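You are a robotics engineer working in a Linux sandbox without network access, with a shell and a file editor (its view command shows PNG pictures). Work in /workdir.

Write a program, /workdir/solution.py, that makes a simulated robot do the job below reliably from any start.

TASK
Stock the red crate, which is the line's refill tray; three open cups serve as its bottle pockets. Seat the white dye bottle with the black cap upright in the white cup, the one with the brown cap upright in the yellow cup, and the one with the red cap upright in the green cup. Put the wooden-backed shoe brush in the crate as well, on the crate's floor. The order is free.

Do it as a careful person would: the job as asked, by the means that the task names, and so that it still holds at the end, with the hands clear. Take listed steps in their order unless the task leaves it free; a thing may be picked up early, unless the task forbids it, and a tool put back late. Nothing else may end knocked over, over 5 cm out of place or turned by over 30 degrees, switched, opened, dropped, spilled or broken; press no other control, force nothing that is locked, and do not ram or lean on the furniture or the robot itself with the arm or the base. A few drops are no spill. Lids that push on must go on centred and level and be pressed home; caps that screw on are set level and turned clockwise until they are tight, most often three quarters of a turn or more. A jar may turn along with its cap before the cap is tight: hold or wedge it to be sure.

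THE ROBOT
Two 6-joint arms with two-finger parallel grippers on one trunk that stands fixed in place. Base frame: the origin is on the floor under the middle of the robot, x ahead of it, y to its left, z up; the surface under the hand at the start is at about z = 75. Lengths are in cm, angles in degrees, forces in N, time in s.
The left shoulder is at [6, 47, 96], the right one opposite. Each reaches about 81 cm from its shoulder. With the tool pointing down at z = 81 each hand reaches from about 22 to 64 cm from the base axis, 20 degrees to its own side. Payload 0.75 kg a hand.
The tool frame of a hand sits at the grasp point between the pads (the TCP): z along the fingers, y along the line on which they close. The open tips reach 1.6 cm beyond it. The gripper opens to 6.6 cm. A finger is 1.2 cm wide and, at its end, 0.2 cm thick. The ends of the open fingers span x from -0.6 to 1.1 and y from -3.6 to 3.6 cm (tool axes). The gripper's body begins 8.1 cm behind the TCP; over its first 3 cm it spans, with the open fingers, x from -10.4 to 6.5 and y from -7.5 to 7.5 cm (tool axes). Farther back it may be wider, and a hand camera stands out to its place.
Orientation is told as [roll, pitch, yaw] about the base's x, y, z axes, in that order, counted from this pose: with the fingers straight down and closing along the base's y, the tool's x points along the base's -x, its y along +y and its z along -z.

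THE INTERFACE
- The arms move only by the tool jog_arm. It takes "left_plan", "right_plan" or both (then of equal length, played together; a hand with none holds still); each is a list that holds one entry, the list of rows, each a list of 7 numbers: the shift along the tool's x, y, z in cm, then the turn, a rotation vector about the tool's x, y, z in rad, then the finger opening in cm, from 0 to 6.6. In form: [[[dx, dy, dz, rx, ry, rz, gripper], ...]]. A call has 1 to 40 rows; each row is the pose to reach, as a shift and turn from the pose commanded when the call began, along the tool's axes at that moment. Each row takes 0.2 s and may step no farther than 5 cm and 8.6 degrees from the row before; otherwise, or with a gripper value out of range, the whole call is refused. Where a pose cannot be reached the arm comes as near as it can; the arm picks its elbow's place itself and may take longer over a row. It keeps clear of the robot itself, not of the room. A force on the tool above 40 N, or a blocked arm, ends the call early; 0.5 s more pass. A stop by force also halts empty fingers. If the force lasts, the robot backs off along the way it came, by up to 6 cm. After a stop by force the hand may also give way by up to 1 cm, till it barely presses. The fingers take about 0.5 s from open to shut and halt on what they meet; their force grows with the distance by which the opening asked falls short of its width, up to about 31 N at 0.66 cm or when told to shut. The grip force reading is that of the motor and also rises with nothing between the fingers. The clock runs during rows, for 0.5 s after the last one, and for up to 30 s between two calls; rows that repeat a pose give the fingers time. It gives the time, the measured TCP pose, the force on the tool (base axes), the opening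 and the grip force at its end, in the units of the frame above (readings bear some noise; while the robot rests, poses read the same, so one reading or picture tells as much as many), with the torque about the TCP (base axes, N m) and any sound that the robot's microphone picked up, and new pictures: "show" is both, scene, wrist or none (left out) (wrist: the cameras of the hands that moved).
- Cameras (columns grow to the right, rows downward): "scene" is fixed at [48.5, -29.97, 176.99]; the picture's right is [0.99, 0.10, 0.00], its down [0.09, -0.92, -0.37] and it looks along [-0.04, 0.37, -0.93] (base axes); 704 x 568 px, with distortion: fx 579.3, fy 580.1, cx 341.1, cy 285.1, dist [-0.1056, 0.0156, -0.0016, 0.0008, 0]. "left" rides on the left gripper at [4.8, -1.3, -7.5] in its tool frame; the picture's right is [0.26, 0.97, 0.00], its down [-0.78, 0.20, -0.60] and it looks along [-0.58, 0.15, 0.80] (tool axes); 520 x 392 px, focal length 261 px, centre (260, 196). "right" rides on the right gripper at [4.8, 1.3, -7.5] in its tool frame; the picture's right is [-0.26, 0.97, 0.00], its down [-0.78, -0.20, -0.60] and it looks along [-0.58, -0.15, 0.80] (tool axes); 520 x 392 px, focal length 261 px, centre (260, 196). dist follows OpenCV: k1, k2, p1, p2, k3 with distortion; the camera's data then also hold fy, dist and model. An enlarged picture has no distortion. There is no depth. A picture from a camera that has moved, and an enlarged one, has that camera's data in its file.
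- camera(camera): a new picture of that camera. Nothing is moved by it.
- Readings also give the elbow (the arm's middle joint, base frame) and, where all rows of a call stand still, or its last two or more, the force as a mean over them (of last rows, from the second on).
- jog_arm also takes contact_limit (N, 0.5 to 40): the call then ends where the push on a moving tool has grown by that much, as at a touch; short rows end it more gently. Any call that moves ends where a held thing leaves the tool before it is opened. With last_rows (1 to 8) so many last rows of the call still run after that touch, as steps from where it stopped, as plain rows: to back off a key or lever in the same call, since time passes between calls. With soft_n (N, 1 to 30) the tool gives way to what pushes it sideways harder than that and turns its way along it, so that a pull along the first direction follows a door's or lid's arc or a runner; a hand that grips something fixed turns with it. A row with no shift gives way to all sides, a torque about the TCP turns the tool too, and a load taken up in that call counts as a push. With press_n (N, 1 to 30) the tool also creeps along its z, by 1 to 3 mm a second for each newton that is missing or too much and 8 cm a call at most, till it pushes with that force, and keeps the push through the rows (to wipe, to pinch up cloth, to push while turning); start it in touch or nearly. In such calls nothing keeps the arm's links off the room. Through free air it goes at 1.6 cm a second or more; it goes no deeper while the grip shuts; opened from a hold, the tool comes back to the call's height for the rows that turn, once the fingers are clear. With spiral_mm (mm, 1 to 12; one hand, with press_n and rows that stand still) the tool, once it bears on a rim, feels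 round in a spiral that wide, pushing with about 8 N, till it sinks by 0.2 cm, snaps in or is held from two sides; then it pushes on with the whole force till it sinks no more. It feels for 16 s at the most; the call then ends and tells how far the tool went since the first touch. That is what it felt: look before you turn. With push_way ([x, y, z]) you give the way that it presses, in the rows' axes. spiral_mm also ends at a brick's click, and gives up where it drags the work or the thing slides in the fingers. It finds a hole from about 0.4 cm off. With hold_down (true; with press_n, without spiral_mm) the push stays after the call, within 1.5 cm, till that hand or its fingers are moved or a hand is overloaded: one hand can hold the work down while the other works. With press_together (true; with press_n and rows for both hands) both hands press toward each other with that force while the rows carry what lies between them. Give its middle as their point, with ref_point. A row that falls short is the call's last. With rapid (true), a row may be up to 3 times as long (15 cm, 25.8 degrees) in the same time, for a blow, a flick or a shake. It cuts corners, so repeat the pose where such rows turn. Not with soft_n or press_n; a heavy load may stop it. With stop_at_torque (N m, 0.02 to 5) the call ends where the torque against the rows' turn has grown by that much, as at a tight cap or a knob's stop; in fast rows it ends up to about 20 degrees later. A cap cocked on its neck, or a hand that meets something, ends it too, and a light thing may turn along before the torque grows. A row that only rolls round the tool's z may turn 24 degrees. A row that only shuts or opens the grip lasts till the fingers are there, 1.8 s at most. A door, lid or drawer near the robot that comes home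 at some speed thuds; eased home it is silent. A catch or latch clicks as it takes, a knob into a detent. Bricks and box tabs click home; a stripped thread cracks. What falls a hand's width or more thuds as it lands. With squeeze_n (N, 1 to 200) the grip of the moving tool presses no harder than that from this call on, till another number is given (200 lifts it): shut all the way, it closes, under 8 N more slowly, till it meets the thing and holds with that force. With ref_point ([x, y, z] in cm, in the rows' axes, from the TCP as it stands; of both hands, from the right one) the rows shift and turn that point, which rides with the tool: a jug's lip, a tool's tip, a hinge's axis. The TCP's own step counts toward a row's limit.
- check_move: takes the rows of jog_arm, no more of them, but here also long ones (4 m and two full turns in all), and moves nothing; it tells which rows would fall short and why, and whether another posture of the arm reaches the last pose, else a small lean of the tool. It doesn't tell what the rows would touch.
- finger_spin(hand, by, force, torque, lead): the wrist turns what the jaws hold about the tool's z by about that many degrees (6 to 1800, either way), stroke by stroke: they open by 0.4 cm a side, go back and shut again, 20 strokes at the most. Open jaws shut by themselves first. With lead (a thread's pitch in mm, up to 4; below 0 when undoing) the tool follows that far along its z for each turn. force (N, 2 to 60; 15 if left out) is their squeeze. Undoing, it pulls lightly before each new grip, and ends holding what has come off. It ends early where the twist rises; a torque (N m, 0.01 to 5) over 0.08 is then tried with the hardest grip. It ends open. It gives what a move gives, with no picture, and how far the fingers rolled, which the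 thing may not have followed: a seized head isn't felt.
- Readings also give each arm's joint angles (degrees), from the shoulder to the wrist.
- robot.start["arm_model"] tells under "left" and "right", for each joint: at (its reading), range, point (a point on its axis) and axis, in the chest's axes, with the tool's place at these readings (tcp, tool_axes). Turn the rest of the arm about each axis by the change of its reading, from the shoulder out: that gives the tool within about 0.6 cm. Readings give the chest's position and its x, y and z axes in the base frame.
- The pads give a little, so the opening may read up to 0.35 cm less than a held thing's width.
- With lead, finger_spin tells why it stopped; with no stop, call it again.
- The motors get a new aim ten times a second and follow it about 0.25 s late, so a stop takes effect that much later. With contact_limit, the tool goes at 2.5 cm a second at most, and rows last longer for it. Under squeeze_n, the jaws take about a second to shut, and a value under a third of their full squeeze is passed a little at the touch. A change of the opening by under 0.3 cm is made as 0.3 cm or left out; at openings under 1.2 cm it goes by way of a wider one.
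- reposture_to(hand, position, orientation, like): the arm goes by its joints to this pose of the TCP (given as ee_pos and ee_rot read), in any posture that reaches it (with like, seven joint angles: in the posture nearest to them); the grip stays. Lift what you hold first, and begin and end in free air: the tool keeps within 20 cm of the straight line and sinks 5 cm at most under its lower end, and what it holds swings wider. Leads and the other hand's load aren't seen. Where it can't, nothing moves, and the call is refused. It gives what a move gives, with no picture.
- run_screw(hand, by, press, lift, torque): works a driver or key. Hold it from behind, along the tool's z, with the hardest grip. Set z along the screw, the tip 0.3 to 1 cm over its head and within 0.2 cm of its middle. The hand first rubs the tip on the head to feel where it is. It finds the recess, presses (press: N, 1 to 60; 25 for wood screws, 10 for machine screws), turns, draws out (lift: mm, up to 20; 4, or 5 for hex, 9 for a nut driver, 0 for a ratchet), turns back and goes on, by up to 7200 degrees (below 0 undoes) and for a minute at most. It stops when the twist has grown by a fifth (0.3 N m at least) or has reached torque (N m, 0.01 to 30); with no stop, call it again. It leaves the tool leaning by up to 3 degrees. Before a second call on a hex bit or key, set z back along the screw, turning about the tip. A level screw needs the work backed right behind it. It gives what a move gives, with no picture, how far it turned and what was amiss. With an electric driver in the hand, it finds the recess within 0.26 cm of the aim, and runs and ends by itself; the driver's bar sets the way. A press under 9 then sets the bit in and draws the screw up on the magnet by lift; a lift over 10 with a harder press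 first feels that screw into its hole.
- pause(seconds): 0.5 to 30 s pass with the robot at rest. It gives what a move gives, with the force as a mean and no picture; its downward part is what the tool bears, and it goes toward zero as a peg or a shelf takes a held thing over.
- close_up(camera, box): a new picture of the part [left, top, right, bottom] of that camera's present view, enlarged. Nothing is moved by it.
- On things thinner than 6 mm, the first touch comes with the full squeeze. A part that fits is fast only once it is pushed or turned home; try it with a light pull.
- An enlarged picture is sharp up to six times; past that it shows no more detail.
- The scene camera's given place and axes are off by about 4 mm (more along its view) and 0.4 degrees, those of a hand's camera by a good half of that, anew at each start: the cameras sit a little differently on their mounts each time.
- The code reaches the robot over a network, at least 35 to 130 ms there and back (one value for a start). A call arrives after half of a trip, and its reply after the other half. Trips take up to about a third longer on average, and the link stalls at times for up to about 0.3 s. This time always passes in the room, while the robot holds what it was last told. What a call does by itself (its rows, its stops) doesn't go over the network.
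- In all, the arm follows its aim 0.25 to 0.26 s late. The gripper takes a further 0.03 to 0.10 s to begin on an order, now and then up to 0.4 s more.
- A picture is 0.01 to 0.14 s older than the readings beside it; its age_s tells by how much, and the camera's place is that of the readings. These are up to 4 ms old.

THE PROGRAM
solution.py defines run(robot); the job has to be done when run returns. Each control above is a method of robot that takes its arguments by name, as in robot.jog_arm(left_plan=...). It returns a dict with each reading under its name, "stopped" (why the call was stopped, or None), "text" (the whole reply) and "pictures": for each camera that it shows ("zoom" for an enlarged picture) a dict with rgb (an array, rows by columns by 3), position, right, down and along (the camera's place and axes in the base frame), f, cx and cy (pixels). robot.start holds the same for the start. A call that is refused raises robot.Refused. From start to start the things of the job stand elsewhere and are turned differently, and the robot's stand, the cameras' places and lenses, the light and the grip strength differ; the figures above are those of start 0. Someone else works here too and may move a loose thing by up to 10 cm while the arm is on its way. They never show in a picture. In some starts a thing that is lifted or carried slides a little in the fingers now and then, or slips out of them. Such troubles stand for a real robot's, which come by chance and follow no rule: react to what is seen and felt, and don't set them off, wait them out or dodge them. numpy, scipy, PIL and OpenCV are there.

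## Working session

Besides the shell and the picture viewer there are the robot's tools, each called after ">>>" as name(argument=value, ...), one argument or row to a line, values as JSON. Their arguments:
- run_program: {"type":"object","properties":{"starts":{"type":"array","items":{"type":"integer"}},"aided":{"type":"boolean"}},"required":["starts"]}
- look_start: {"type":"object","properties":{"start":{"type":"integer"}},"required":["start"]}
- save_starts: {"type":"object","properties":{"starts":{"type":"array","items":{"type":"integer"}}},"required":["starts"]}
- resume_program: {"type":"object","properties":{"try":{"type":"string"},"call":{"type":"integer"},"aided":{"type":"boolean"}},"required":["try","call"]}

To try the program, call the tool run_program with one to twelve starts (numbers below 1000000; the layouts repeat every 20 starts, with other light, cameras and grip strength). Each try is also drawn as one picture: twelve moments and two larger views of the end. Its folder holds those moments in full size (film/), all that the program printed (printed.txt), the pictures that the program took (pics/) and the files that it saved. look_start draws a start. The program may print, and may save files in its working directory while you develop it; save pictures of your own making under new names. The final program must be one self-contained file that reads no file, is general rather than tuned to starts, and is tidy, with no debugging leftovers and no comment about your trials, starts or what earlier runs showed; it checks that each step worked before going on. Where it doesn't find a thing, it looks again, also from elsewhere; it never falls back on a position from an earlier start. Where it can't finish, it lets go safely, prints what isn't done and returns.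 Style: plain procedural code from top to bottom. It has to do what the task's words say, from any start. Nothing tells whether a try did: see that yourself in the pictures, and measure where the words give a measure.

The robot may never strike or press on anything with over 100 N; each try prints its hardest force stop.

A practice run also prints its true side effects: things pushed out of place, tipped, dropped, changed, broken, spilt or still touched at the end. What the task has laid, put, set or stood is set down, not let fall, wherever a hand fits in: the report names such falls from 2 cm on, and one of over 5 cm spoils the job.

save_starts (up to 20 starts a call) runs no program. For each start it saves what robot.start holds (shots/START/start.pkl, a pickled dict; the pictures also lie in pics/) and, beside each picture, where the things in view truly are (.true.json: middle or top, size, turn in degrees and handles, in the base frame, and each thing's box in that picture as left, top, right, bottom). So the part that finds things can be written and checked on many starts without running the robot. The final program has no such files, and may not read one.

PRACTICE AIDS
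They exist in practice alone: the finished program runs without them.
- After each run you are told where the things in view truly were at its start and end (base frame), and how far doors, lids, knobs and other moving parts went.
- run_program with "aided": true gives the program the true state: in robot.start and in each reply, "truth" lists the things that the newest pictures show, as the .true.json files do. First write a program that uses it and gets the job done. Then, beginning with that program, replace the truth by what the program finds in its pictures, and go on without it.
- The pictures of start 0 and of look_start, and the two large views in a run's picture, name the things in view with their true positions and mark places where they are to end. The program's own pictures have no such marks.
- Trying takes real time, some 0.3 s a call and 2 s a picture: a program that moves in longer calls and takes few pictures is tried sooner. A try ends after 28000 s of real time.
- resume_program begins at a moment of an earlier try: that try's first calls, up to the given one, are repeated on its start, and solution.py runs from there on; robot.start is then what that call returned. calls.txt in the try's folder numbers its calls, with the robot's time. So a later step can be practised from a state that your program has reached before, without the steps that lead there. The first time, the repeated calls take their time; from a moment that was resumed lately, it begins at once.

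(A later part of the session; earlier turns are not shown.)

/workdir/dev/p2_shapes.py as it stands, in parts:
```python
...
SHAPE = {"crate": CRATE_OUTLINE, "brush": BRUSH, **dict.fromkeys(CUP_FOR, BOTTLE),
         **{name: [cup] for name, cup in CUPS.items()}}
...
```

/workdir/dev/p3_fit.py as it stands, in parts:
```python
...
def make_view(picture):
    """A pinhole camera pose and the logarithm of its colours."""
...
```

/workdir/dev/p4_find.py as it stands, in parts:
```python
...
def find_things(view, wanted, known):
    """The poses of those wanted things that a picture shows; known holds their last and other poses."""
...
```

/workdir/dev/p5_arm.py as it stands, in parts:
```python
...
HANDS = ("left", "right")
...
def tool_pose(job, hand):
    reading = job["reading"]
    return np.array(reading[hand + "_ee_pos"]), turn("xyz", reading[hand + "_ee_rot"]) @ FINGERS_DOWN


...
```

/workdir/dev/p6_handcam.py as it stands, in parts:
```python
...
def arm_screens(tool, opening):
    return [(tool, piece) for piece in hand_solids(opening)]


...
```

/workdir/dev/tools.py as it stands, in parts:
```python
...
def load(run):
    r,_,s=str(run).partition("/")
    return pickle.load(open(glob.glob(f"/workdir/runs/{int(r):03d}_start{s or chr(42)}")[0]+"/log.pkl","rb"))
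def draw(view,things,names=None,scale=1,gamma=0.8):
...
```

```bash
cd /workdir && cat dev/p6_handcam.py dev/p7_flow.py
```

```text
# ---------------------------------------------------------------- looking with the hand cameras

def blind_out(view, tool, opening):
    """Mark the part of a hand camera's picture that its own fingers cover."""
    mask = np.zeros(view["log"].shape[:2], np.uint8)
    w = opening / 2
    for side in (-1, 1):
        finger = np.vstack([block((-0.6, 1.2), (side * (w - 0.1), side * (w + 0.4)), (1.7,)),
                            block((-2.5, 2.6), (side * (w - 0.1), side * (w + 2.6)), (-3.6,)),
                            block((-2.5, 2.0), (side * w, side * (w + 2.6)), (-6.5,))])
        hull = cv2.convexHull(project(view, to_world(tool, finger)).round().astype(np.int32))
        cv2.fillConvexPoly(mask, hull, 1)
    view["log"][mask > 0] = np.nan


def arm_screens(tool, opening):
    return [(tool, piece) for piece in hand_solids(opening)]


def hand_view(job, hand):
    """A new picture from a hand's camera, and the tool pose as read at that moment."""
    view = make_view(job["robot"].camera(camera=hand)["pictures"][hand])
    tool = compose(view["pose"], inverse(job["mount"][hand]))
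    blind_out(view, tool, opening_of(job, hand))
    view["screens"] = arm_screens(tool_pose(job, OTHER[hand]), opening_of(job, OTHER[hand]))
    return view, tool


def sight(view, name, expected, others, reach, leeway=(1.5, 1.5, 1.5, 4, 4, 4)):
    """The pose of one thing near where it is expected in a hand's picture, and how well it matches."""
    things = {**others, name: expected}
    edges = outline(view, name, expected, screens_of(things, but=[name]))
    swing, _ = best_swing(view, edges, reach, 4, (-4, 0, 4))
    things[name] = swung(expected, swing, view["pose"][0])
    things, match, _ = fit(view, things, {name: leeway}, 14, prior={name: expected})
    return things[name], match[name]


def register(view, things):
    """Place a watching camera by the crate and the cups.  Returns what fit returns."""
    marks = [name for name in things if name == "crate" or name in CUPS]
    edges = [outline(view, name, things[name], screens_of(things, but=[name])) for name in marks]
    swing, _ = best_swing(view, [np.vstack(part) for part in zip(*edges)], 42, 3, (-6, -3, 0, 3, 6))
    start = {**view, "pose": swung(view["pose"], swing.T, view["pose"][0])}
    loose = dict.fromkeys(marks, (0.2, 0.2, 0.02, 0, 0, 0))
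    return fit(start, things, loose, 10, (1.0, 1.0, 1.0, 4, 4, 4), {"camera": view["pose"]})


def track(view, things, name, sure):
    """Find a carried thing, and the cup it is meant for, in a placed camera's picture."""
    expected = things[name]
    loose = {name: (0.3, 0.3, 0.5, 1, 1, 1) if sure else (0.8, 0.8, 0.8, 4, 4, 4)}
    if name in CUP_FOR:
        loose[CUP_FOR[name]] = (0.2, 0.2, 0.01, 0, 0, 0)
    if not sure:
        edges = outline(view, name, expected, screens_of(things, but=[name]))
        swing, _ = best_swing(view, edges, 22, 2, (-5, 0, 5))
        things = {**things, name: swung(expected, swing, view["pose"][0])}
    return fit(view, things, loose, 7, prior={name: expected})[:2]


def watch_post(job, hand, name, poses, holder):
    """A pose from which a free hand sees a carried thing at some poses, clear of the holding hand."""
    mount, centre = job["mount"][hand], np.mean([pose[0] for pose in poses], axis=0) + 3 * UP
    arm = [screen for tool in holder for screen in arm_screens(tool, OPEN)]
    ray = mount[1] @ unit(np.array([0, -0.33, 1]))
    blank = {"f": job["lens"]["f"], "centre": job["lens"]["centre"], "size": job["lens"]["size"],
             "log": np.zeros((*job["lens"]["size"][::-1], 3), np.float32), "pose": mount}
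    blind_out(blank, (np.zeros(3), np.eye(3)), OPEN)
    posts = []
    for bearing, slope, distance in itertools.product(range(-180, 180, 15), (38, 48, 58), (32, 37, 43)):
        along = aim(bearing, 90 - slope)[:, 2]
        axes = aim(bearing, 72 - slope)
        axes = turn_onto(axes @ ray, along) @ axes
        tool = centre - distance * along - axes @ mount[0], axes
        angles = wrist_angles(hand, tool)
        if angles is None or angles[1] < 30 or abs(angles[2]) > 100 or tool[0][2] < TABLE + 24:
            continue
        if clearance(to_world(tool, HAND_POINTS), arm) < 6:
            continue
        seen = []
        for pose, holding in zip(poses, holder):
            view = {**blank, "pose": compose(tool, mount), "screens": arm_screens(holding, 3.0)}
            things = {**job["things"], name: pose}
            seen += [len(outline(view, n, things[n], screens_of(things, but=[n]))[0])
                     for n in (name, CUP_FOR.get(name, "crate"))]
        posts.append((np.log(np.array(seen) + 1).mean(), tool))
    return [tool for _, tool in sorted(posts, key=lambda post: -post[0])]


# ---------------------------------------------------------------- choosing grasps and places

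CAP_AHEAD, BRUSH_GRIP = 0.95, 3.6
SAG = 3.0
TRAVEL_HEIGHT = TABLE + 24
STANDOFF = 7.0
CRATE_TOP = TABLE + CRATE_HEIGHT


def parking(hand):
    position = SHOULDER[hand] + turn("z", 25 if hand == "left" else -25) @ [20.0, 0, 14]
    return position, aim(bearing_of(hand, position), 10)


def approach(grasp):
    """The poses above and just short of a grasp."""
    near = backed(grasp, STANDOFF)
    return raised(near, max(TRAVEL_HEIGHT - near[0][2], 2)), near


def lifted(tool, pose, name):
    """The tool pose that holds a thing just above the crate's rim."""
    return raised(tool, CRATE_TOP + 3.5 - to_world(pose, THING_POINTS[name])[:, 2].min())


def free_way(job, hand, name, tool, pose):
    """The least clearance of a hand that comes to a thing at a pose and lifts it, or the reverse."""
    above, near = approach(tool)
    top = raised(lifted(tool, pose, name), SAG)
    if stretch(hand, top if name in CUP_FOR else tool) > REACH + 0.5:
        return -99.0
    poses = line(above, near, 4) + line(near, tool, 2.5) + line(tool, top, 4)
    return path_clearance(hand, poses, screens_of(job["things"], but=[name]))


def bottle_plans(job, name):
    """Ways to take a standing bottle by its cap and seat it, as (cost, hand, grasp, seat)."""
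    things, plans = job["things"], []
    seat = raised(things[CUP_FOR[name]], CUP_FLOOR)
    for hand, tilt in itertools.product(HANDS, range(30, 70, 5)):
        tools = [backed((handle(name, pose), aim(bearing_of(hand, pose[0]), tilt)), CAP_AHEAD)
                 for pose in (things[name], seat)]
        gap = min(free_way(job, hand, name, tool, pose) for tool, pose in zip(tools, (things[name], seat)))
        if gap > 1.0:
            plans.append((tilt / 10 - min(gap, 3), hand, tools[0], seat))
    return plans


def brush_plans(job):
    """Ways to take the brush across its back and lay it on the crate's floor."""
    things, options, plans = job["things"], [], []
    brush, screens = things["brush"], screens_of(things, but=["brush"])
    spots = [compose(things["crate"], (np.array([along, across, CRATE_FLOOR]), turn("z", about + skew)))
             for along, across, about, skew in itertools.product(
                 np.arange(-8, 8.1, 1), np.arange(-7, 7.1, 1), (0, 180), (-10, 0, 10))]
    spots = [spot for spot in spots if clearance(to_world(spot, THING_POINTS["brush"]), screens, floor=0) > 1.2]
    for hand, end, tilt, shift in itertools.product(HANDS, (0, 180), (0, 6, 12, 18), (0, 2, 3.5, 5)):
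        grasp = turn("z", end) @ [-shift, 0, BRUSH_GRIP], aim(end, tilt)
        pick_gap = free_way(job, hand, "brush", compose(brush, grasp), brush)
        for spot in spots if pick_gap > 0.5 else ():
            tool = compose(spot, grasp)
            if stretch(hand, tool) < REACH + 0.5 and wrist_angles(hand, within_reach(hand, tool)) is not None:
                gap = clearance(to_world(tool, HAND_POINTS), screens)
                cost = shift / 10 + max(stretch(hand, tool) - 55, 0) ** 2 / 25 - min(gap, 2) - min(pick_gap, 1.5)
                options.append((cost, hand, grasp, spot))
    for cost, hand, grasp, spot in sorted(options, key=lambda option: option[0])[:30]:
        if free_way(job, hand, "brush", compose(spot, grasp), spot) > 0:
            plans.append((cost, hand, compose(brush, grasp), spot))
    return plans


# ---------------------------------------------------------------- taking and putting

def travel(job, hand, goal, name=None, held=None):
    """Swing a hand, with what it holds, to a pose above the things."""
    now = tool_pose(job, hand)
    screens = screens_of(job["things"], but=[name]) + arm_screens(tool_pose(job, OTHER[hand]), OPEN)
    points = np.vstack([HAND_POINTS, to_world(held, THING_POINTS[name])]) if name else HAND_POINTS
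    start = from_polar(hand, to_polar(hand, now))
    bow = route(hand, start, goal, screens, points, SAG - 1 if name else 0)
    debug("travel", hand, goal[0], bow)
    if bow is None:
        return False
    if name in CUP_FOR:
        goal = raised(goal, 1.5)
    return follow(job, hand, arc(hand, job["command"][hand], goal, 2.2 if name else 3.5, *bow)) is None


def withdraw(job, hand):
    """Take an open hand back along its fingers and up."""
    now = tool_pose(job, hand)
    if now[0][2] < TRAVEL_HEIGHT - 1:
        axes = job["command"][hand][1]
        above, near = approach(raised((now[0], axes), 1.5))
        follow(job, hand, line(job["command"][hand], near, 1.5) + line(near, above, 3))


def park(job, hand):
    if np.linalg.norm(job["command"][hand][0] - parking(hand)[0]) > 1:
        withdraw(job, hand)
        travel(job, hand, parking(hand))


def take(job, hand, name, tool, width, squeeze=200):
    """Steer the open hand onto a thing by its own camera and grip it where it is so wide.

    Returns the thing's pose in the tool frame, or None where it isn't gripped.
    """
    others = {n: pose for n, pose in job["things"].items() if n != name}
    pose = job["things"][name]
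    grasp = compose(inverse(pose), tool)
    above, near = approach(tool)
    if not travel(job, hand, above) or go_straight(job, hand, near, 2.5):
        return None
    for look, back in enumerate((3.0, 0.2, 0, 0, 0, 0, 0)):
        view, now = hand_view(job, hand)
        pose, match = sight(view, name, pose, others, 60 if look == 0 else 24)
        goal = compose(pose, grasp)
        error = to_local(now, goal[0])
        debug("take", name, back, "match", round(match, 2), "error", error, pose=(name, pose), view=view)
        if match < 0.4:
            return None
        if look > 1 and np.all(np.abs(error) < (0.22, 0.3, 0.28)):
            break
        if stands(pose) and name in CUP_FOR:
            goal = goal[0], tool[1]
        if correct(job, hand, backed(goal, back), turning=look == 0 or (look == 1 and width > 3)):
            return None
    gripped = set_grip(job, hand, 0.0, squeeze)
    debug("width", gripped)
    if not width - 0.4 < gripped < width + 0.2:
        set_grip(job, hand, OPEN)
        return None
    return compose(inverse(now), pose)


def levelled(hand, tool, axis):
    """Tool axes that bring a held bottle's axis upright by the wrist's pitch and roll alone."""
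    across = turn("z", bearing_of(hand, tool[0]))[:, 1]
    wanted = turn_vector(turn_onto(axis, UP))
    pitch, roll, _ = np.linalg.lstsq(np.c_[across, tool[1][:, 2], axis], wanted, rcond=0.05)[0]
    return turn_by(pitch * across) @ turn_by(roll * tool[1][:, 2]) @ tool[1]


def holding_pose(hand, name, held, spot):
    """The tool pose that has a held thing at a spot."""
    if name not in CUP_FOR:
        return compose(spot, inverse(held))
    axis = held[1][:, 2]
    axes = aim(bearing_of(hand, spot[0]), angle_between(axis, -UP), -heading(-axis))
    return spot[0] - axes @ held[0], axes


def post_watcher(job, hand, name, tool, spot):
    """Bring the free hand's camera to look at a spot.  Returns the camera's true pose, or None."""
    watcher = OTHER[hand]
    down = holding_pose(hand, name, compose(inverse(tool), job["things"][name]), spot)
    poses = [raised(spot, height) for height in (12, 3)]
    posts = watch_post(job, watcher, name, poses, [raised(down, 12), raised(down, 3)])
    for post in posts[:40:8]:
        if travel(job, watcher, post):
            things, match, view = register(hand_view(job, watcher)[0], job["things"])
            debug("register", {n: round(m, 2) for n, m in match.items()}, view=view, things=things)
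            if sum(match.values()) > 2.0:
                job["things"] = things
                return view["pose"]
    return None


def lift(job, hand, name, held):
    """Lift a gripped thing clear of the crate.  Returns its pose in the tool frame, or None."""
    now = tool_pose(job, hand)
    rise = lifted(now, job["things"][name], name)[0][2] - now[0][2] + (SAG if name in CUP_FOR else 1.5)
    if go_straight(job, hand, raised((now[0], job["command"][hand][1]), rise), 1.5):
        return None
    view, now = hand_view(job, hand)
    pose, match = sight(view, name, compose(now, held), {}, 20)
    debug("lifted", name, "match", round(match, 2), "w", opening_of(job, hand), "slid", to_local(now, handle(name, pose)) - handle(name, held), pose=(name, pose), view=view)
    return compose(inverse(now), pose) if match > 0.4 else held


def put(job, hand, name, held, spot, camera):
    """Carry the held thing over its spot and lower it there under the other hand's eye."""
    things = job["things"]
    over = lifted(holding_pose(hand, name, held, spot), spot, name)
    if not travel(job, hand, raised(over, 1), name, held):
        return False
    mouth = height_of(CUP_FOR[name]) - CUP_FLOOR if name in CUP_FOR else CRATE_HEIGHT - CRATE_FLOOR
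    wanted = np.inf
    for look in range(14):
        view, now = hand_view(job, OTHER[hand])[0], tool_pose(job, hand)
        expected = compose(now, held)
        seen, match = track({**view, "pose": camera}, {**things, name: expected}, name, sure=wanted < mouth)
        pose = seen[name] if match[name] > 0.4 else expected
        held = compose(inverse(now), pose)
        target = raised(seen[CUP_FOR[name]], CUP_FLOOR) if name in CUP_FOR else spot
        error = target[0] - pose[0]
        height, offset = -error[2], np.linalg.norm(flat(error))
        axes = levelled(hand, now, pose[1][:, 2]) if name in CUP_FOR else target[1] @ pose[1].T @ now[1]
        askew = np.degrees(np.linalg.norm(turn_vector(axes @ now[1].T)))
        debug("put", name, {n: round(m, 2) for n, m in match.items()}, "error", error, "askew", round(askew, 1), "F", job["reading"][hand + "_contact_force"], pose=(name, pose), view={**view, "pose": camera}, things=seen, target=target)
        if height < 0.35 or (wanted < 0 and height < 1.0):
            set_grip(job, hand, OPEN)
            return True
        if height < mouth - 0.7:
            wanted = 2.0 if height > 3 and name not in CUP_FOR else -0.7
        elif wanted < mouth:
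            wanted = mouth + 3.0
        elif look > 0 and height < mouth + 3 and offset < 0.3 + 0.02 * look and askew < 3 + 0.3 * look:
            wanted = mouth - 2.0
        else:
            wanted = max(min(height - 1.0, mouth + 2.2), mouth + 0.9)
        if wanted < mouth:
            axes = now[1]
        position = now[0] + error + wanted * UP + (axes @ now[1].T - np.eye(3)) @ (now[0] - pose[0])
        if correct(job, hand, (position, axes), 1.0):
            return False
    return False


def run(robot):
    start = robot.start
    job = {"robot": robot, "reading": start, "grip": dict.fromkeys(HANDS, OPEN), "things": {}}
    views = {hand: make_view(start["pictures"][hand]) for hand in HANDS}
    job["command"] = {hand: tool_pose(job, hand) for hand in HANDS}
    job["mount"] = {hand: compose(inverse(tool_pose(job, hand)), views[hand]["pose"]) for hand in HANDS}
    job["lens"] = views["left"]
    todo = ["brush", "black bottle", "brown bottle", "red bottle"]
    for attempt in range(8):
        for hand in HANDS:
            park(job, hand)
        survey(job)
        if not todo:
            break
        name = todo[0]
        if angle_between(job["things"][name][1][:, 2], UP) > 10 or job["things"][name][0][2] > TABLE + 1:
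            todo.remove(name)
            continue
        plans = brush_plans(job) if name == "brush" else bottle_plans(job, name)
        if not plans:
            debug("no plan", name)
            todo.append(todo.pop(0))
            continue
        cost, hand, tool, spot = min(plans, key=lambda plan: plan[0])
        debug("plan", name, round(cost, 2), hand, to_polar(hand, tool), spot[0], round(heading(spot[1][:, 0])))
        camera = post_watcher(job, hand, name, tool, spot)
        held = take(job, hand, name, tool) if camera else None
        held = lift(job, hand, name, held) if held else None
        if held and put(job, hand, name, held, spot, camera):
            todo.remove(name)
        set_grip(job, hand, OPEN)
        park(job, hand)
```

```bash
cd /workdir && cat dev/p8*.py dev/p9*.py dev/e7.py dev/env.py dev/tools.py dev/sv.py dev/brief.py /tmp/sv.py
```

```text
def survey(job):
    r = job["robot"].camera(camera="scene")
    T = true_things(r["truth"])
    rng = np.random.default_rng(int(job["reading"]["clock"] * 10))
    for n, p in T.items():
        if n in job["things"] and np.linalg.norm(p[0] - job["things"][n][0]) > 1: debug("CHANGED", n, job["things"][n][0], p[0], "tilt", angle_between(p[1][:, 2], UP))
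    job["things"].update(T)
    if not job.get("zoomed"):
        job["zoomed"] = True
        view = make_view(r["pictures"]["scene"])
        for n, half in (("crate", 125), ("brush", 70), ("brown bottle", 70), ("red bottle", 70)):
            u = project(view, T[n][0] + 7 * UP)
            job["robot"].close_up(camera="scene", box=[int(max(0, u[0] - half * 1.24)), int(max(0, u[1] - half)), int(min(704, u[0] + half * 1.24)), int(min(568, u[1] + half))])

import pickle, time, traceback
np.set_printoptions(precision=2, suppress=True, linewidth=200)
NAMES={'black dye bottle':'black bottle','brown dye bottle':'brown bottle','red dye bottle':'red bottle','shoe brush':'brush','reject crate':'crate','mixing cup':'white cup','batch cup':'yellow cup','used glue cup':'green cup'}
def true_things(tr):
    T={t['name']:t for t in tr}; out={}
    for n,m in NAMES.items():
        if n not in T: continue
        t=T[n]; c=np.array(t['centre'],float)
        if 'bottle' in n:
            ax=unit(np.array(T[n+' cap']['centre'])-c) if n+' cap' in T and t['tilt']>0 else (UP if t['tilt']<45 else turn('z',t['yaw']-90)[:,0])
            out[m]=(c-7.4*ax,turn_onto(UP,ax))
        else: out[m]=(c-UP*t['size'][2]/2,turn('z',t['yaw'])@turn('x',t['tilt'] if t['tilt']>20 else 0))
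    for n,m in {'mix cup':'white cup','mixed cup':'yellow cup','dirty cup':'green cup'}.items():
        if n in T and m not in out: out[m]=(np.array(T[n]['top'])-0.4*UP,np.eye(3))
    return out
DBG = {"calls": [], "views": [], "n": 0, "truth": None, "clock": 0}
class Spy:
    def __init__(s, robot): s.r = robot; s.start = robot.start; DBG["calls"].append(("start", {}, robot.start))
    def __getattr__(s, k):
        def f(**kw):
            r = getattr(s.r, k)(**kw); DBG["n"] += 1
            DBG["calls"].append((k, kw, r)); DBG["clock"] = r.get("clock", DBG["clock"])
            if r.get("truth") and r.get("pictures"): DBG["truth"] = r["truth"]
            if r.get("stopped"): debug("STOP", r["stopped"][:110])
            for key in r:
                if "sound" in key or "heard" in key: debug("SOUND", key, r[key])
            return r
        return f
def debug(*a, pose=None, view=None, things=None, target=None):
    extra = ""
    if pose and DBG["truth"]:
        T = true_things(DBG["truth"])
        if pose[0] in T:
            t = T[pose[0]]
            extra = f" | off {pose[1][0] - t[0]} ax {np.degrees(np.cross(t[1][:, 2], pose[1][1][:, 2])[:2]).round(1)}"
    if view is not None:
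        DBG["views"].append({"n": DBG["n"], "tag": a[0], "pose": view["pose"], "screens": view["screens"], "things": things or dict([pose]), "name": pose[0] if pose else None})
        extra += f" v{len(DBG['views']) - 1}"
    DBG["out"].write(f"{DBG['n']} {DBG['clock']:.0f}s " + " ".join(str(x) for x in a).replace("np.float64", "") + extra + "\n"); DBG["out"].flush()
_run = run
def run(robot):
    DBG["out"] = open("out.txt", "w")
    try: _run(Spy(robot))
    finally:
        DBG["out"].close(); DBG.pop("out"); pickle.dump(DBG, open("log.pkl", "wb"))

def run(robot):
    start = robot.pause(seconds=0.5)
    job = {"robot": robot, "reading": start, "grip": dict.fromkeys(HANDS, OPEN), "things": {}}
    views = {hand: make_view(robot.camera(camera=hand)["pictures"][hand]) for hand in HANDS}
    DBG["calls"][0] = ("start", {}, {**start, "pictures": {h: DBG["calls"][2 + i][2]["pictures"][h] for i, h in enumerate(HANDS)}})
    job["command"] = {hand: tool_pose(job, hand) for hand in HANDS}
    job["mount"] = {hand: compose(inverse(tool_pose(job, hand)), views[hand]["pose"]) for hand in HANDS}
    job["zoomed"] = True
    hand, name = "left", "brown bottle"
    for h, ahead, width, sq in ((14.15, 0.9, 2.75, 8), (10.7, 0.3, 5.6, 4), (14.15, 0.9, 2.75, 4), (10.7, 0.3, 5.6, 8), (14.15, 0.9, 2.75, 14), (10.7, 0.3, 5.6, 2.5)):
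        for hd in HANDS: park(job, hd)
        survey(job)
        pose = job["things"][name]
        debug("lying", pose[0], pose[1][:, 2])
        if stands(pose): break
        plans = []
        for roll, phi, spin in itertools.product((0, -12, 12), (70, 80, 90), (0, 180)):
            tool = compose(pose, backed((h * UP, aim(heading(pose[1].T @ -UP) + roll, phi, spin)), ahead))
            gap = path_clearance(hand, line(*approach(tool), 4) + line(approach(tool)[1], tool, 2), screens_of(job["things"], but=[name]))
            plans.append((abs(roll) / 30 + abs(phi - 90) / 50 + spin / 500 - min(gap, 1), (roll, phi, spin, gap), tool))
        _, what, tool = min(plans, key=lambda p: p[0]); debug("plan", h, sq, what)
        held = take(job, hand, name, tool, width, sq)
        if held is None: continue
        c0 = job["command"][hand]
        for k in range(1, 5):
            st = go_straight(job, hand, raised(c0, (h + 3) * k / 4), 0.8)
            view, now = hand_view(job, hand)
            T = true_things(DBG["truth"]).get(name)
            debug("pivot", k, "z", round(now[0][2], 1), "w", opening_of(job, hand), job["reading"][hand + "_grip_force"], T and ("tilt", round(angle_between(T[1][:, 2], UP)), to_local(now, T[0] + h * T[1][:, 2])), view=view, things={name: T or pose})
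        set_grip(job, hand, 0.0)
        # lay it down again
        axis = unit(flat(pose[1][:, 2]))
        set_grip(job, hand, 0.0, sq)
        base = job["command"][hand][0] * [1, 1, 0] + [0, 0, TABLE + 2]
        pts = [(base + (h - 2.8) * (np.cos(a) * UP + np.sin(a) * axis) * 1.0 + 0.5 * UP, c0[1]) for a in np.radians([0, 25, 50, 70, 88])]
        for p in pts: go_straight(job, hand, p, 0.8)
        set_grip(job, hand, OPEN)
import glob
for f in sorted(glob.glob('/workdir/dev/p[1-7]_*.py'))+['/workdir/dev/tools.py']: exec(open(f).read())
import pickle, sys, json, glob, os
sys.path.insert(0,'/workdir/dev')
from mont import mont
np.set_printoptions(precision=2, suppress=True, linewidth=200)
_s=open('/workdir/dev/p9_debug.py').read(); exec(_s[_s.index('NAMES='):_s.index('DBG =')])
def debug(*a,**k): pass
def load(run):
    r,_,s=str(run).partition("/")
    return pickle.load(open(glob.glob(f"/workdir/runs/{int(r):03d}_start{s or chr(42)}")[0]+"/log.pkl","rb"))
def draw(view,things,names=None,scale=1,gamma=0.8):
    im=(255*(np.clip(view['rgb'][:,:,::-1],0,255)/255)**gamma).astype(np.uint8)
    im=cv2.resize(im,None,fx=scale,fy=scale,interpolation=cv2.INTER_CUBIC)
    for n in names or things:
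        e=outline(view,n,things[n],screens_of(things,but=[n]))
        if len(e[0])==0: continue
        g,w=find_edges(view,e,2.0)
        for u,ok in zip(project(view,e[0]),(w>0.4)&(np.abs(g)<2)):
            cv2.circle(im,tuple(np.round(((u+0.5)*scale-0.5)*16).astype(int).tolist()),16,(0,255,0) if ok else (255,0,255),-1,cv2.LINE_AA,4)
    return im
def getview(D,k):
    v=D['views'][k]; c=D['calls'][v['n']]
    view=make_view(list(c[2]['pictures'].values())[0]); view['read']=view['pose']; view['pose']=v['pose']; view['screens']=v['screens']
    cam=c[1].get('camera')
    if cam in HANDS:
        st=D['calls'][0][2]; job={'reading':st}
        mount=compose(inverse(tool_pose(job,cam)),make_view(st['pictures'][cam])['pose'])
        last=[x[2] for x in D['calls'][:v['n']+1] if cam+'_gripper_width' in x[2]][-1]
        view['tool']=compose(view['read'],inverse(mount)); view['opening']=last[cam+'_gripper_width']
        blind_out(view,view['tool'],view['opening'])
    return view,v
def showviews(run,ks,out,cols=3,scale=1,crop=None):
    D=load(run); ims=[]
    for k in ks:
        view,v=getview(D,k); im=draw(view,v['things'],[n for n in v['things'] if n==v['name'] or n in CUPS or n=='crate'],scale)
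        m=cv2.resize(np.isnan(view['log'][:,:,0]).astype(np.uint8),im.shape[1::-1],interpolation=cv2.INTER_NEAREST)
        cv2.drawContours(im,cv2.findContours(m,cv2.RETR_LIST,cv2.CHAIN_APPROX_SIMPLE)[0],-1,(255,255,0),1)
        if crop: im=im[int(crop[1]*scale):int(crop[3]*scale),int(crop[0]*scale):int(crop[2]*scale)].copy()
        cv2.putText(im,f'v{k}',(3,14),0,0.5,(0,255,255),1); ims.append(im)
    while len(ims)%cols: ims.append(ims[0]*0)
    cv2.imwrite(out,np.vstack([np.hstack(ims[i:i+cols]) for i in range(0,len(ims),cols)]))
exec(open('/workdir/dev/env.py').read())
a=sys.argv
showviews(a[1],[int(x) for x in a[2].split(',')],'/workdir/my/v.png',int(a[3]) if len(a)>3 else 3,float(a[4]) if len(a)>4 else 1,[int(x) for x in a[5].split(',')] if len(a)>5 else None)
import sys,glob,re
run=int(sys.argv[1]); pat=sys.argv[2] if len(sys.argv)>2 else 'STOP|SOUND|CHANGED|no plan|None'
for d in sorted(glob.glob(f'/workdir/runs/{run:03d}_*'),key=lambda d:int(d.split('start')[1])):
    print('==',d.split('/')[-1])
    for l in open(d+'/out.txt'):
        if re.search(pat,l): print('  ',re.sub(r' +',' ',l.strip()).replace(' bottle','').replace("'",'')[:210])
exec(open('dev/env.py').read()); import time
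LOG=[]
def debug(*a,pose=None,**k): LOG.append((a,pose))
def check(tag,view,T,known={}):
    LOG.clear(); t=time.time(); F=find_things(view,list(SHAPE),known); out=[]
    for a,p in LOG:
        n=a[1]; 
        if p is None: out.append(f'{n}:NONE'); continue
        if len(a)>4 and a[4]: out.append(f'[dup {n[:3]} {a[2]}]'); continue
        d=np.linalg.norm(handle(n,p[1])-handle(n,T[n])) if n in T else np.nan
        bad=not d<1.6 or (n in CUP_FOR and angle_between(p[1][1][:,2],T[n][1][:,2])>10)
        out.append(f"{n[:3]}{'' if n not in CUPS else 'C'}:{a[2]:.2f}/{d:.1f}"+('!!!' if bad else ''))
    print(tag,' '.join(out),'MISSING '+str([n for n in SHAPE if n not in F]) if len(F)<8 else '','%.1fs'%(time.time()-t)); return F
if __name__=='__main__' and len(sys.argv)==1:
  for i in range(20):
    s=pickle.load(open(f'shots/{i}/start.pkl','rb'))
    tr=sum([json.load(open(f'shots/{i}/pics/000_{c}.true.json'))['things'] for c in ('scene','left','right')],[])
    T=true_things(tr); view=make_view(s['pictures']['scene']); job={'reading':s}
    view['screens']=[x for h in HANDS for x in arm_screens(tool_pose(job,h),6.6)]
    check(i,view,T)
elif __name__=='__main__':
  for run in sys.argv[1:]:
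    D=load(run); T={}
    for k,c in enumerate(D['calls']):
        if c[0]=='camera' and c[1]['camera']=='scene':
            T.update(true_things(c[2]['truth'])); check(f'{run}:{k}',make_view(c[2]['pictures']['scene']),T)
```

```bash
cd /workdir && python3 /tmp/sv.py 10/0 10/7 10/13 11/0 11/7 11/16 9/0 9/3 9/7 8/0 12/7
```

```text
10/0:3 cra:0.90/0.5 whiC:0.93/0.6 yelC:0.89/0.5 greC:0.78/0.4 red:0.98/0.2 bla:0.91/0.6 bro:0.89/0.7 bru:1.00/0.4  1.2s
10/0:39 cra:0.87/0.5 whiC:0.93/0.6 yelC:0.89/0.5 greC:0.78/0.4 red:0.96/0.2 bla:0.91/0.6 bro:0.89/0.7 bru:1.00/0.4  1.1s
10/0:67 cra:0.87/0.5 whiC:0.87/0.6 yelC:0.89/0.5 greC:0.78/0.4 red:0.98/0.2 bla:0.97/0.6 bro:0.88/0.7 bru:1.00/0.4  1.0s
10/0:93 cra:0.87/0.5 whiC:0.87/0.7 yelC:0.59/0.5 greC:0.77/0.5 bla:1.00/0.6 red:0.98/0.2 bro:0.97/0.5 bru:1.00/0.4  1.1s
10/0:110 cra:0.87/0.5 whiC:0.84/0.7 yelC:0.58/0.6 greC:0.77/0.4 red:0.97/0.2 bro:0.97/0.5 bla:0.97/0.6 bru:1.00/0.4  1.1s
10/0:142 cra:0.88/0.5 whiC:0.84/0.7 yelC:0.67/0.6 green cup:NONE red:0.98/0.6 bla:0.97/0.6 bro:0.95/0.5 bru:1.00/0.4 MISSING ['green cup'] 1.1s
10/7:3 cra:0.83/0.3 whiC:0.98/0.3 yelC:0.76/0.4 greC:0.80/0.2 red:1.00/0.2 bla:0.95/0.3 bro:0.87/0.3 bru:1.00/0.3  1.1s
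10/7:19 cra:0.89/0.3 whiC:0.98/0.3 yelC:0.81/0.4 greC:0.80/0.3 red:1.00/0.1 bla:0.95/0.3 bro:0.85/0.3 bru:1.00/0.3  1.0s
10/7:20 cra:0.87/0.3 whiC:0.98/0.3 yelC:0.76/0.4 greC:0.78/0.2 red:1.00/0.2 bla:0.95/0.3 bro:0.84/0.3 bru:1.00/0.3  1.0s
10/7:54 cra:0.89/0.3 whiC:0.95/0.3 yelC:0.74/0.4 greC:0.82/0.2 red:1.00/0.2 bla:1.00/0.3 bro:0.92/0.3 bru:1.00/0.3  1.0s
10/7:69 cra:0.90/0.3 whiC:0.99/0.3 yelC:0.76/0.4 greC:0.80/0.2 red:1.00/0.2 bla:0.99/0.3 bro:0.98/0.3 bru:1.00/0.3  1.0s
10/7:70 cra:0.91/0.3 whiC:0.98/0.3 yelC:0.79/0.4 greC:0.82/0.2 red:1.00/0.2 bla:0.99/0.3 bro:0.98/0.3 bru:1.00/0.3  1.0s
10/7:100 cra:0.94/0.3 whiC:0.98/0.3 yelC:0.76/0.4 green cup:NONE bla:0.99/0.3 bro:0.98/0.3 red:0.95/0.5 bru:1.00/0.3 MISSING ['green cup'] 0.9s
10/7:101 cra:0.95/0.3 whiC:1.00/0.3 yelC:0.74/0.4 green cup:NONE bla:0.99/0.3 bro:0.95/0.3 red:0.95/0.5 bru:1.00/0.3 MISSING ['green cup'] 0.9s
10/13:3 cra:0.88/0.4 whiC:0.93/0.3 yelC:0.86/0.3 greC:0.76/0.3 red:0.98/0.3 bla:0.91/0.3 bro:0.91/0.3 bru:1.00/0.3  1.0s
10/13:35 cra:0.90/0.4 whiC:0.91/0.3 yelC:0.91/0.3 greC:0.74/0.3 red:0.98/0.3 bro:0.93/0.3 bla:0.93/0.3 bru:0.88/0.4  1.0s
10/13:63 cra:0.90/0.4 whiC:0.91/0.2 yelC:0.88/0.3 greC:0.74/0.2 red:0.98/0.3 bla:0.95/0.3 bro:0.93/0.3 bru:0.88/0.4  1.0s
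10/13:93 cra:0.91/0.4 whiC:0.93/0.3 yelC:0.80/0.5 greC:0.76/0.2 bro:1.00/0.3 red:0.98/0.3 bla:0.96/0.3 bru:0.88/0.4  1.0s
10/13:98 cra:0.91/0.4 whiC:0.91/0.3 yelC:0.85/0.7 greC:0.74/0.3 bro:1.00/0.3 red:0.98/0.3 bla:0.96/0.3 bru:0.89/0.4  1.0s
10/13:103 cra:0.91/0.4 whiC:0.91/0.3 yelC:0.88/0.6 greC:0.77/0.2 bro:1.00/0.3 red:0.98/0.3 bla:0.96/0.3 bru:0.88/0.4  1.0s
10/13:108 cra:0.90/0.4 whiC:0.92/0.3 yelC:0.80/0.6 greC:0.74/0.3 bro:1.00/0.3 red:0.98/0.3 bla:0.96/0.3 bru:0.88/0.4  1.0s
10/13:113 cra:0.91/0.4 whiC:0.92/0.3 yelC:0.84/0.6 greC:0.76/0.3 bro:1.00/0.3 red:0.98/0.3 bla:0.96/0.3 bru:0.88/0.4  1.0s
11/0:3 cra:0.90/0.5 whiC:0.90/0.6 yelC:0.89/0.5 greC:0.78/0.4 red:0.98/0.2 bla:0.91/0.6 bro:0.89/0.7 bru:1.00/0.4  1.0s
11/0:104 cra:0.85/0.5 whiC:0.89/0.7 yelC:0.91/0.5 greC:0.77/0.4 red:1.00/13.8!!! bla:0.94/0.6 bro:0.90/0.7 bru:1.00/0.3  1.0s
11/7:3 cra:0.83/0.3 whiC:0.98/0.3 yelC:0.76/0.4 greC:0.80/0.3 red:1.00/0.1 bla:0.95/0.3 bro:0.87/0.3 bru:1.00/0.3  0.9s
11/7:4 cra:0.83/0.3 whiC:0.98/0.3 yelC:0.81/0.4 greC:0.80/0.3 red:1.00/0.2 bla:0.95/0.3 bro:0.86/0.3 bru:1.00/0.3  0.8s
11/16:3 cra:0.99/0.9 whiC:0.98/0.9 yelC:1.00/0.9 greC:0.97/0.7 red:1.00/0.7 bro:0.95/0.9 bla:0.92/1.0 bru:1.00/0.7  0.9s
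11/16:104 cra:0.97/0.9 whiC:0.98/0.9 yelC:1.00/0.9 greC:0.95/0.7 red:1.00/0.7 bla:0.95/1.0 bro:0.95/0.9 bru:1.00/0.7  1.0s
9/0:3 cra:0.90/0.5 whiC:0.90/0.6 yelC:0.89/0.5 greC:0.78/0.4 red:0.98/0.2 bla:0.91/0.6 bro:0.89/0.7 bru:1.00/0.4  0.9s
9/0:138 cra:0.89/0.5 whiC:0.90/0.6 yelC:0.91/0.5 greC:0.78/0.4 red:0.99/0.2 bla:0.91/0.6 bro:0.89/0.7 bru:1.00/0.4  0.9s
9/3:3 cra:0.92/0.4 whiC:0.98/0.4 yelC:1.00/0.5 greC:0.82/0.3 red:1.00/0.4 bla:0.98/0.4 bro:0.96/0.4 bru:1.00/0.4  1.0s
9/3:136 cra:0.92/0.4 whiC:0.98/0.4 yelC:1.00/0.5 greC:0.82/0.3 red:1.00/0.4 bro:0.96/0.4 bla:0.95/0.4 bru:1.00/0.4  0.9s
9/7:3 cra:0.83/0.3 whiC:0.98/0.3 yelC:0.76/0.4 greC:0.80/0.3 red:1.00/0.1 bla:0.95/0.3 bro:0.87/0.3 bru:1.00/0.3  0.9s
9/7:144 cra:0.82/0.3 whiC:0.98/0.3 yelC:0.78/0.4 greC:0.80/0.3 red:1.00/0.2 bla:0.93/0.3 bro:0.87/0.3 bru:1.00/0.2  0.9s
8/0:3 cra:0.90/0.5 whiC:0.90/0.6 yelC:0.89/0.5 greC:0.78/0.4 red:0.98/0.2 bla:0.91/0.6 bro:0.89/0.7 bru:1.00/0.4  0.9s
8/0:49 cra:0.87/0.5 whiC:0.91/0.6 yelC:0.91/0.5 greC:0.75/0.5 red:0.98/0.2 bla:0.91/0.6 bro:0.89/0.7 bru:1.00/0.4  0.9s
8/0:76 cra:0.87/0.5 whiC:0.91/0.7 yelC:0.91/0.5 greC:0.77/0.5 red:0.98/0.2 bla:0.94/0.6 bro:0.89/0.7 bru:1.00/0.4  0.9s
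8/0:88 cra:0.87/0.5 whiC:0.89/0.6 yelC:0.93/0.5 greC:0.76/0.5 bro:1.00/1.0 red:0.98/0.2 bla:0.94/0.5 bru:1.00/0.4  1.0s
8/0:95 cra:0.87/0.5 whiC:0.90/0.6 yelC:0.94/0.5 greC:0.78/0.5 bro:1.00/1.0 red:0.98/0.2 bla:0.94/0.5 bru:1.00/0.4  1.0s
8/0:102 cra:0.88/0.5 whiC:0.89/0.6 yelC:0.95/0.5 greC:0.78/0.5 bro:1.00/1.0 red:0.98/0.2 bla:0.94/0.5 bru:1.00/0.4  1.0s
8/0:109 cra:0.87/0.5 whiC:0.90/0.6 yelC:0.96/0.5 greC:0.78/0.5 bro:1.00/1.0 red:0.98/0.2 bla:0.94/0.5 bru:1.00/0.4  1.0s
8/0:116 cra:0.87/0.5 whiC:0.90/0.6 yelC:0.96/0.5 greC:0.78/0.5 bro:1.00/1.0 red:0.98/0.2 bla:0.94/0.5 bru:1.00/0.4  0.9s
12/7:4 cra:0.95/0.3 whiC:0.98/nan!!! yelC:0.76/0.4 green cup:NONE bla:0.99/0.3 bro:0.95/0.3 red:0.95/0.5 bru:1.00/0.3 MISSING ['green cup'] 0.9s
12/7:33 cra:0.96/0.3 whiC:0.99/nan!!! yelC:0.76/0.4 green cup:NONE bro:1.00/0.3 bla:0.98/0.3 red:0.96/0.5 bru:1.00/0.3 MISSING ['green cup'] 0.9s
12/7:60 cra:0.95/0.3 whiC:1.00/nan!!! yelC:0.79/0.4 green cup:NONE bla:0.99/0.3 bro:0.98/0.2 red:0.96/0.5 bru:1.00/0.3 MISSING ['green cup'] 1.0s
```

View /workdir/start0/pics/000_scene.png

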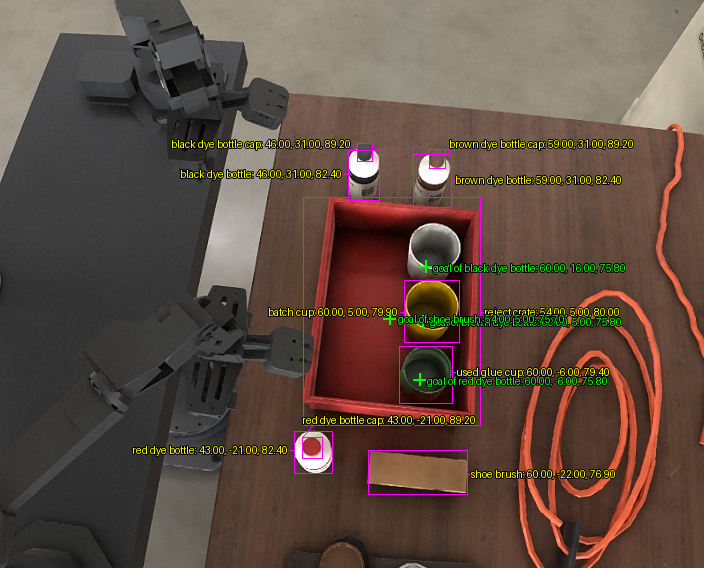

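```bash
cd /workdir && cat > /tmp/a.py <<'EOF'
exec(open('dev/env.py').read())
D=load('11/0'); c=D['calls'][104]; view=make_view(c[2]['pictures']['scene'])
print([ (t['name'],t['centre'],t['tilt'],t['yaw']) for t in c[2]['truth'] if 'red' in t['name']])
F=find_things(view,list(SHAPE),{}); print(F['red bottle'][0],F['red bottle'][1][:,2])
a=draw(view,F)
s=pickle.load(open('shots/19/start.pkl','rb')); view=make_view(s['pictures']['scene']); job={'reading':s}
view['screens']=[x for h in HANDS for x in arm_screens(tool_pose(job,h),6.6)]
F=find_things(view,list(SHAPE),{}); print(F['black bottle'][0],F['black bottle'][1][:,2])
b=draw(view,F)
cv2.imwrite('my/v.png',np.hstack([a,b]))
EOF
python3 /tmp/a.py
```

```text
[('red dye bottle', [53.4, -16.9, 77.8], 90, -78.0)]
[ 46.42 -18.4   77.79] [0.98 0.2  0.  ]
[20.84 37.21 77.79] [0. 1. 0.]
```

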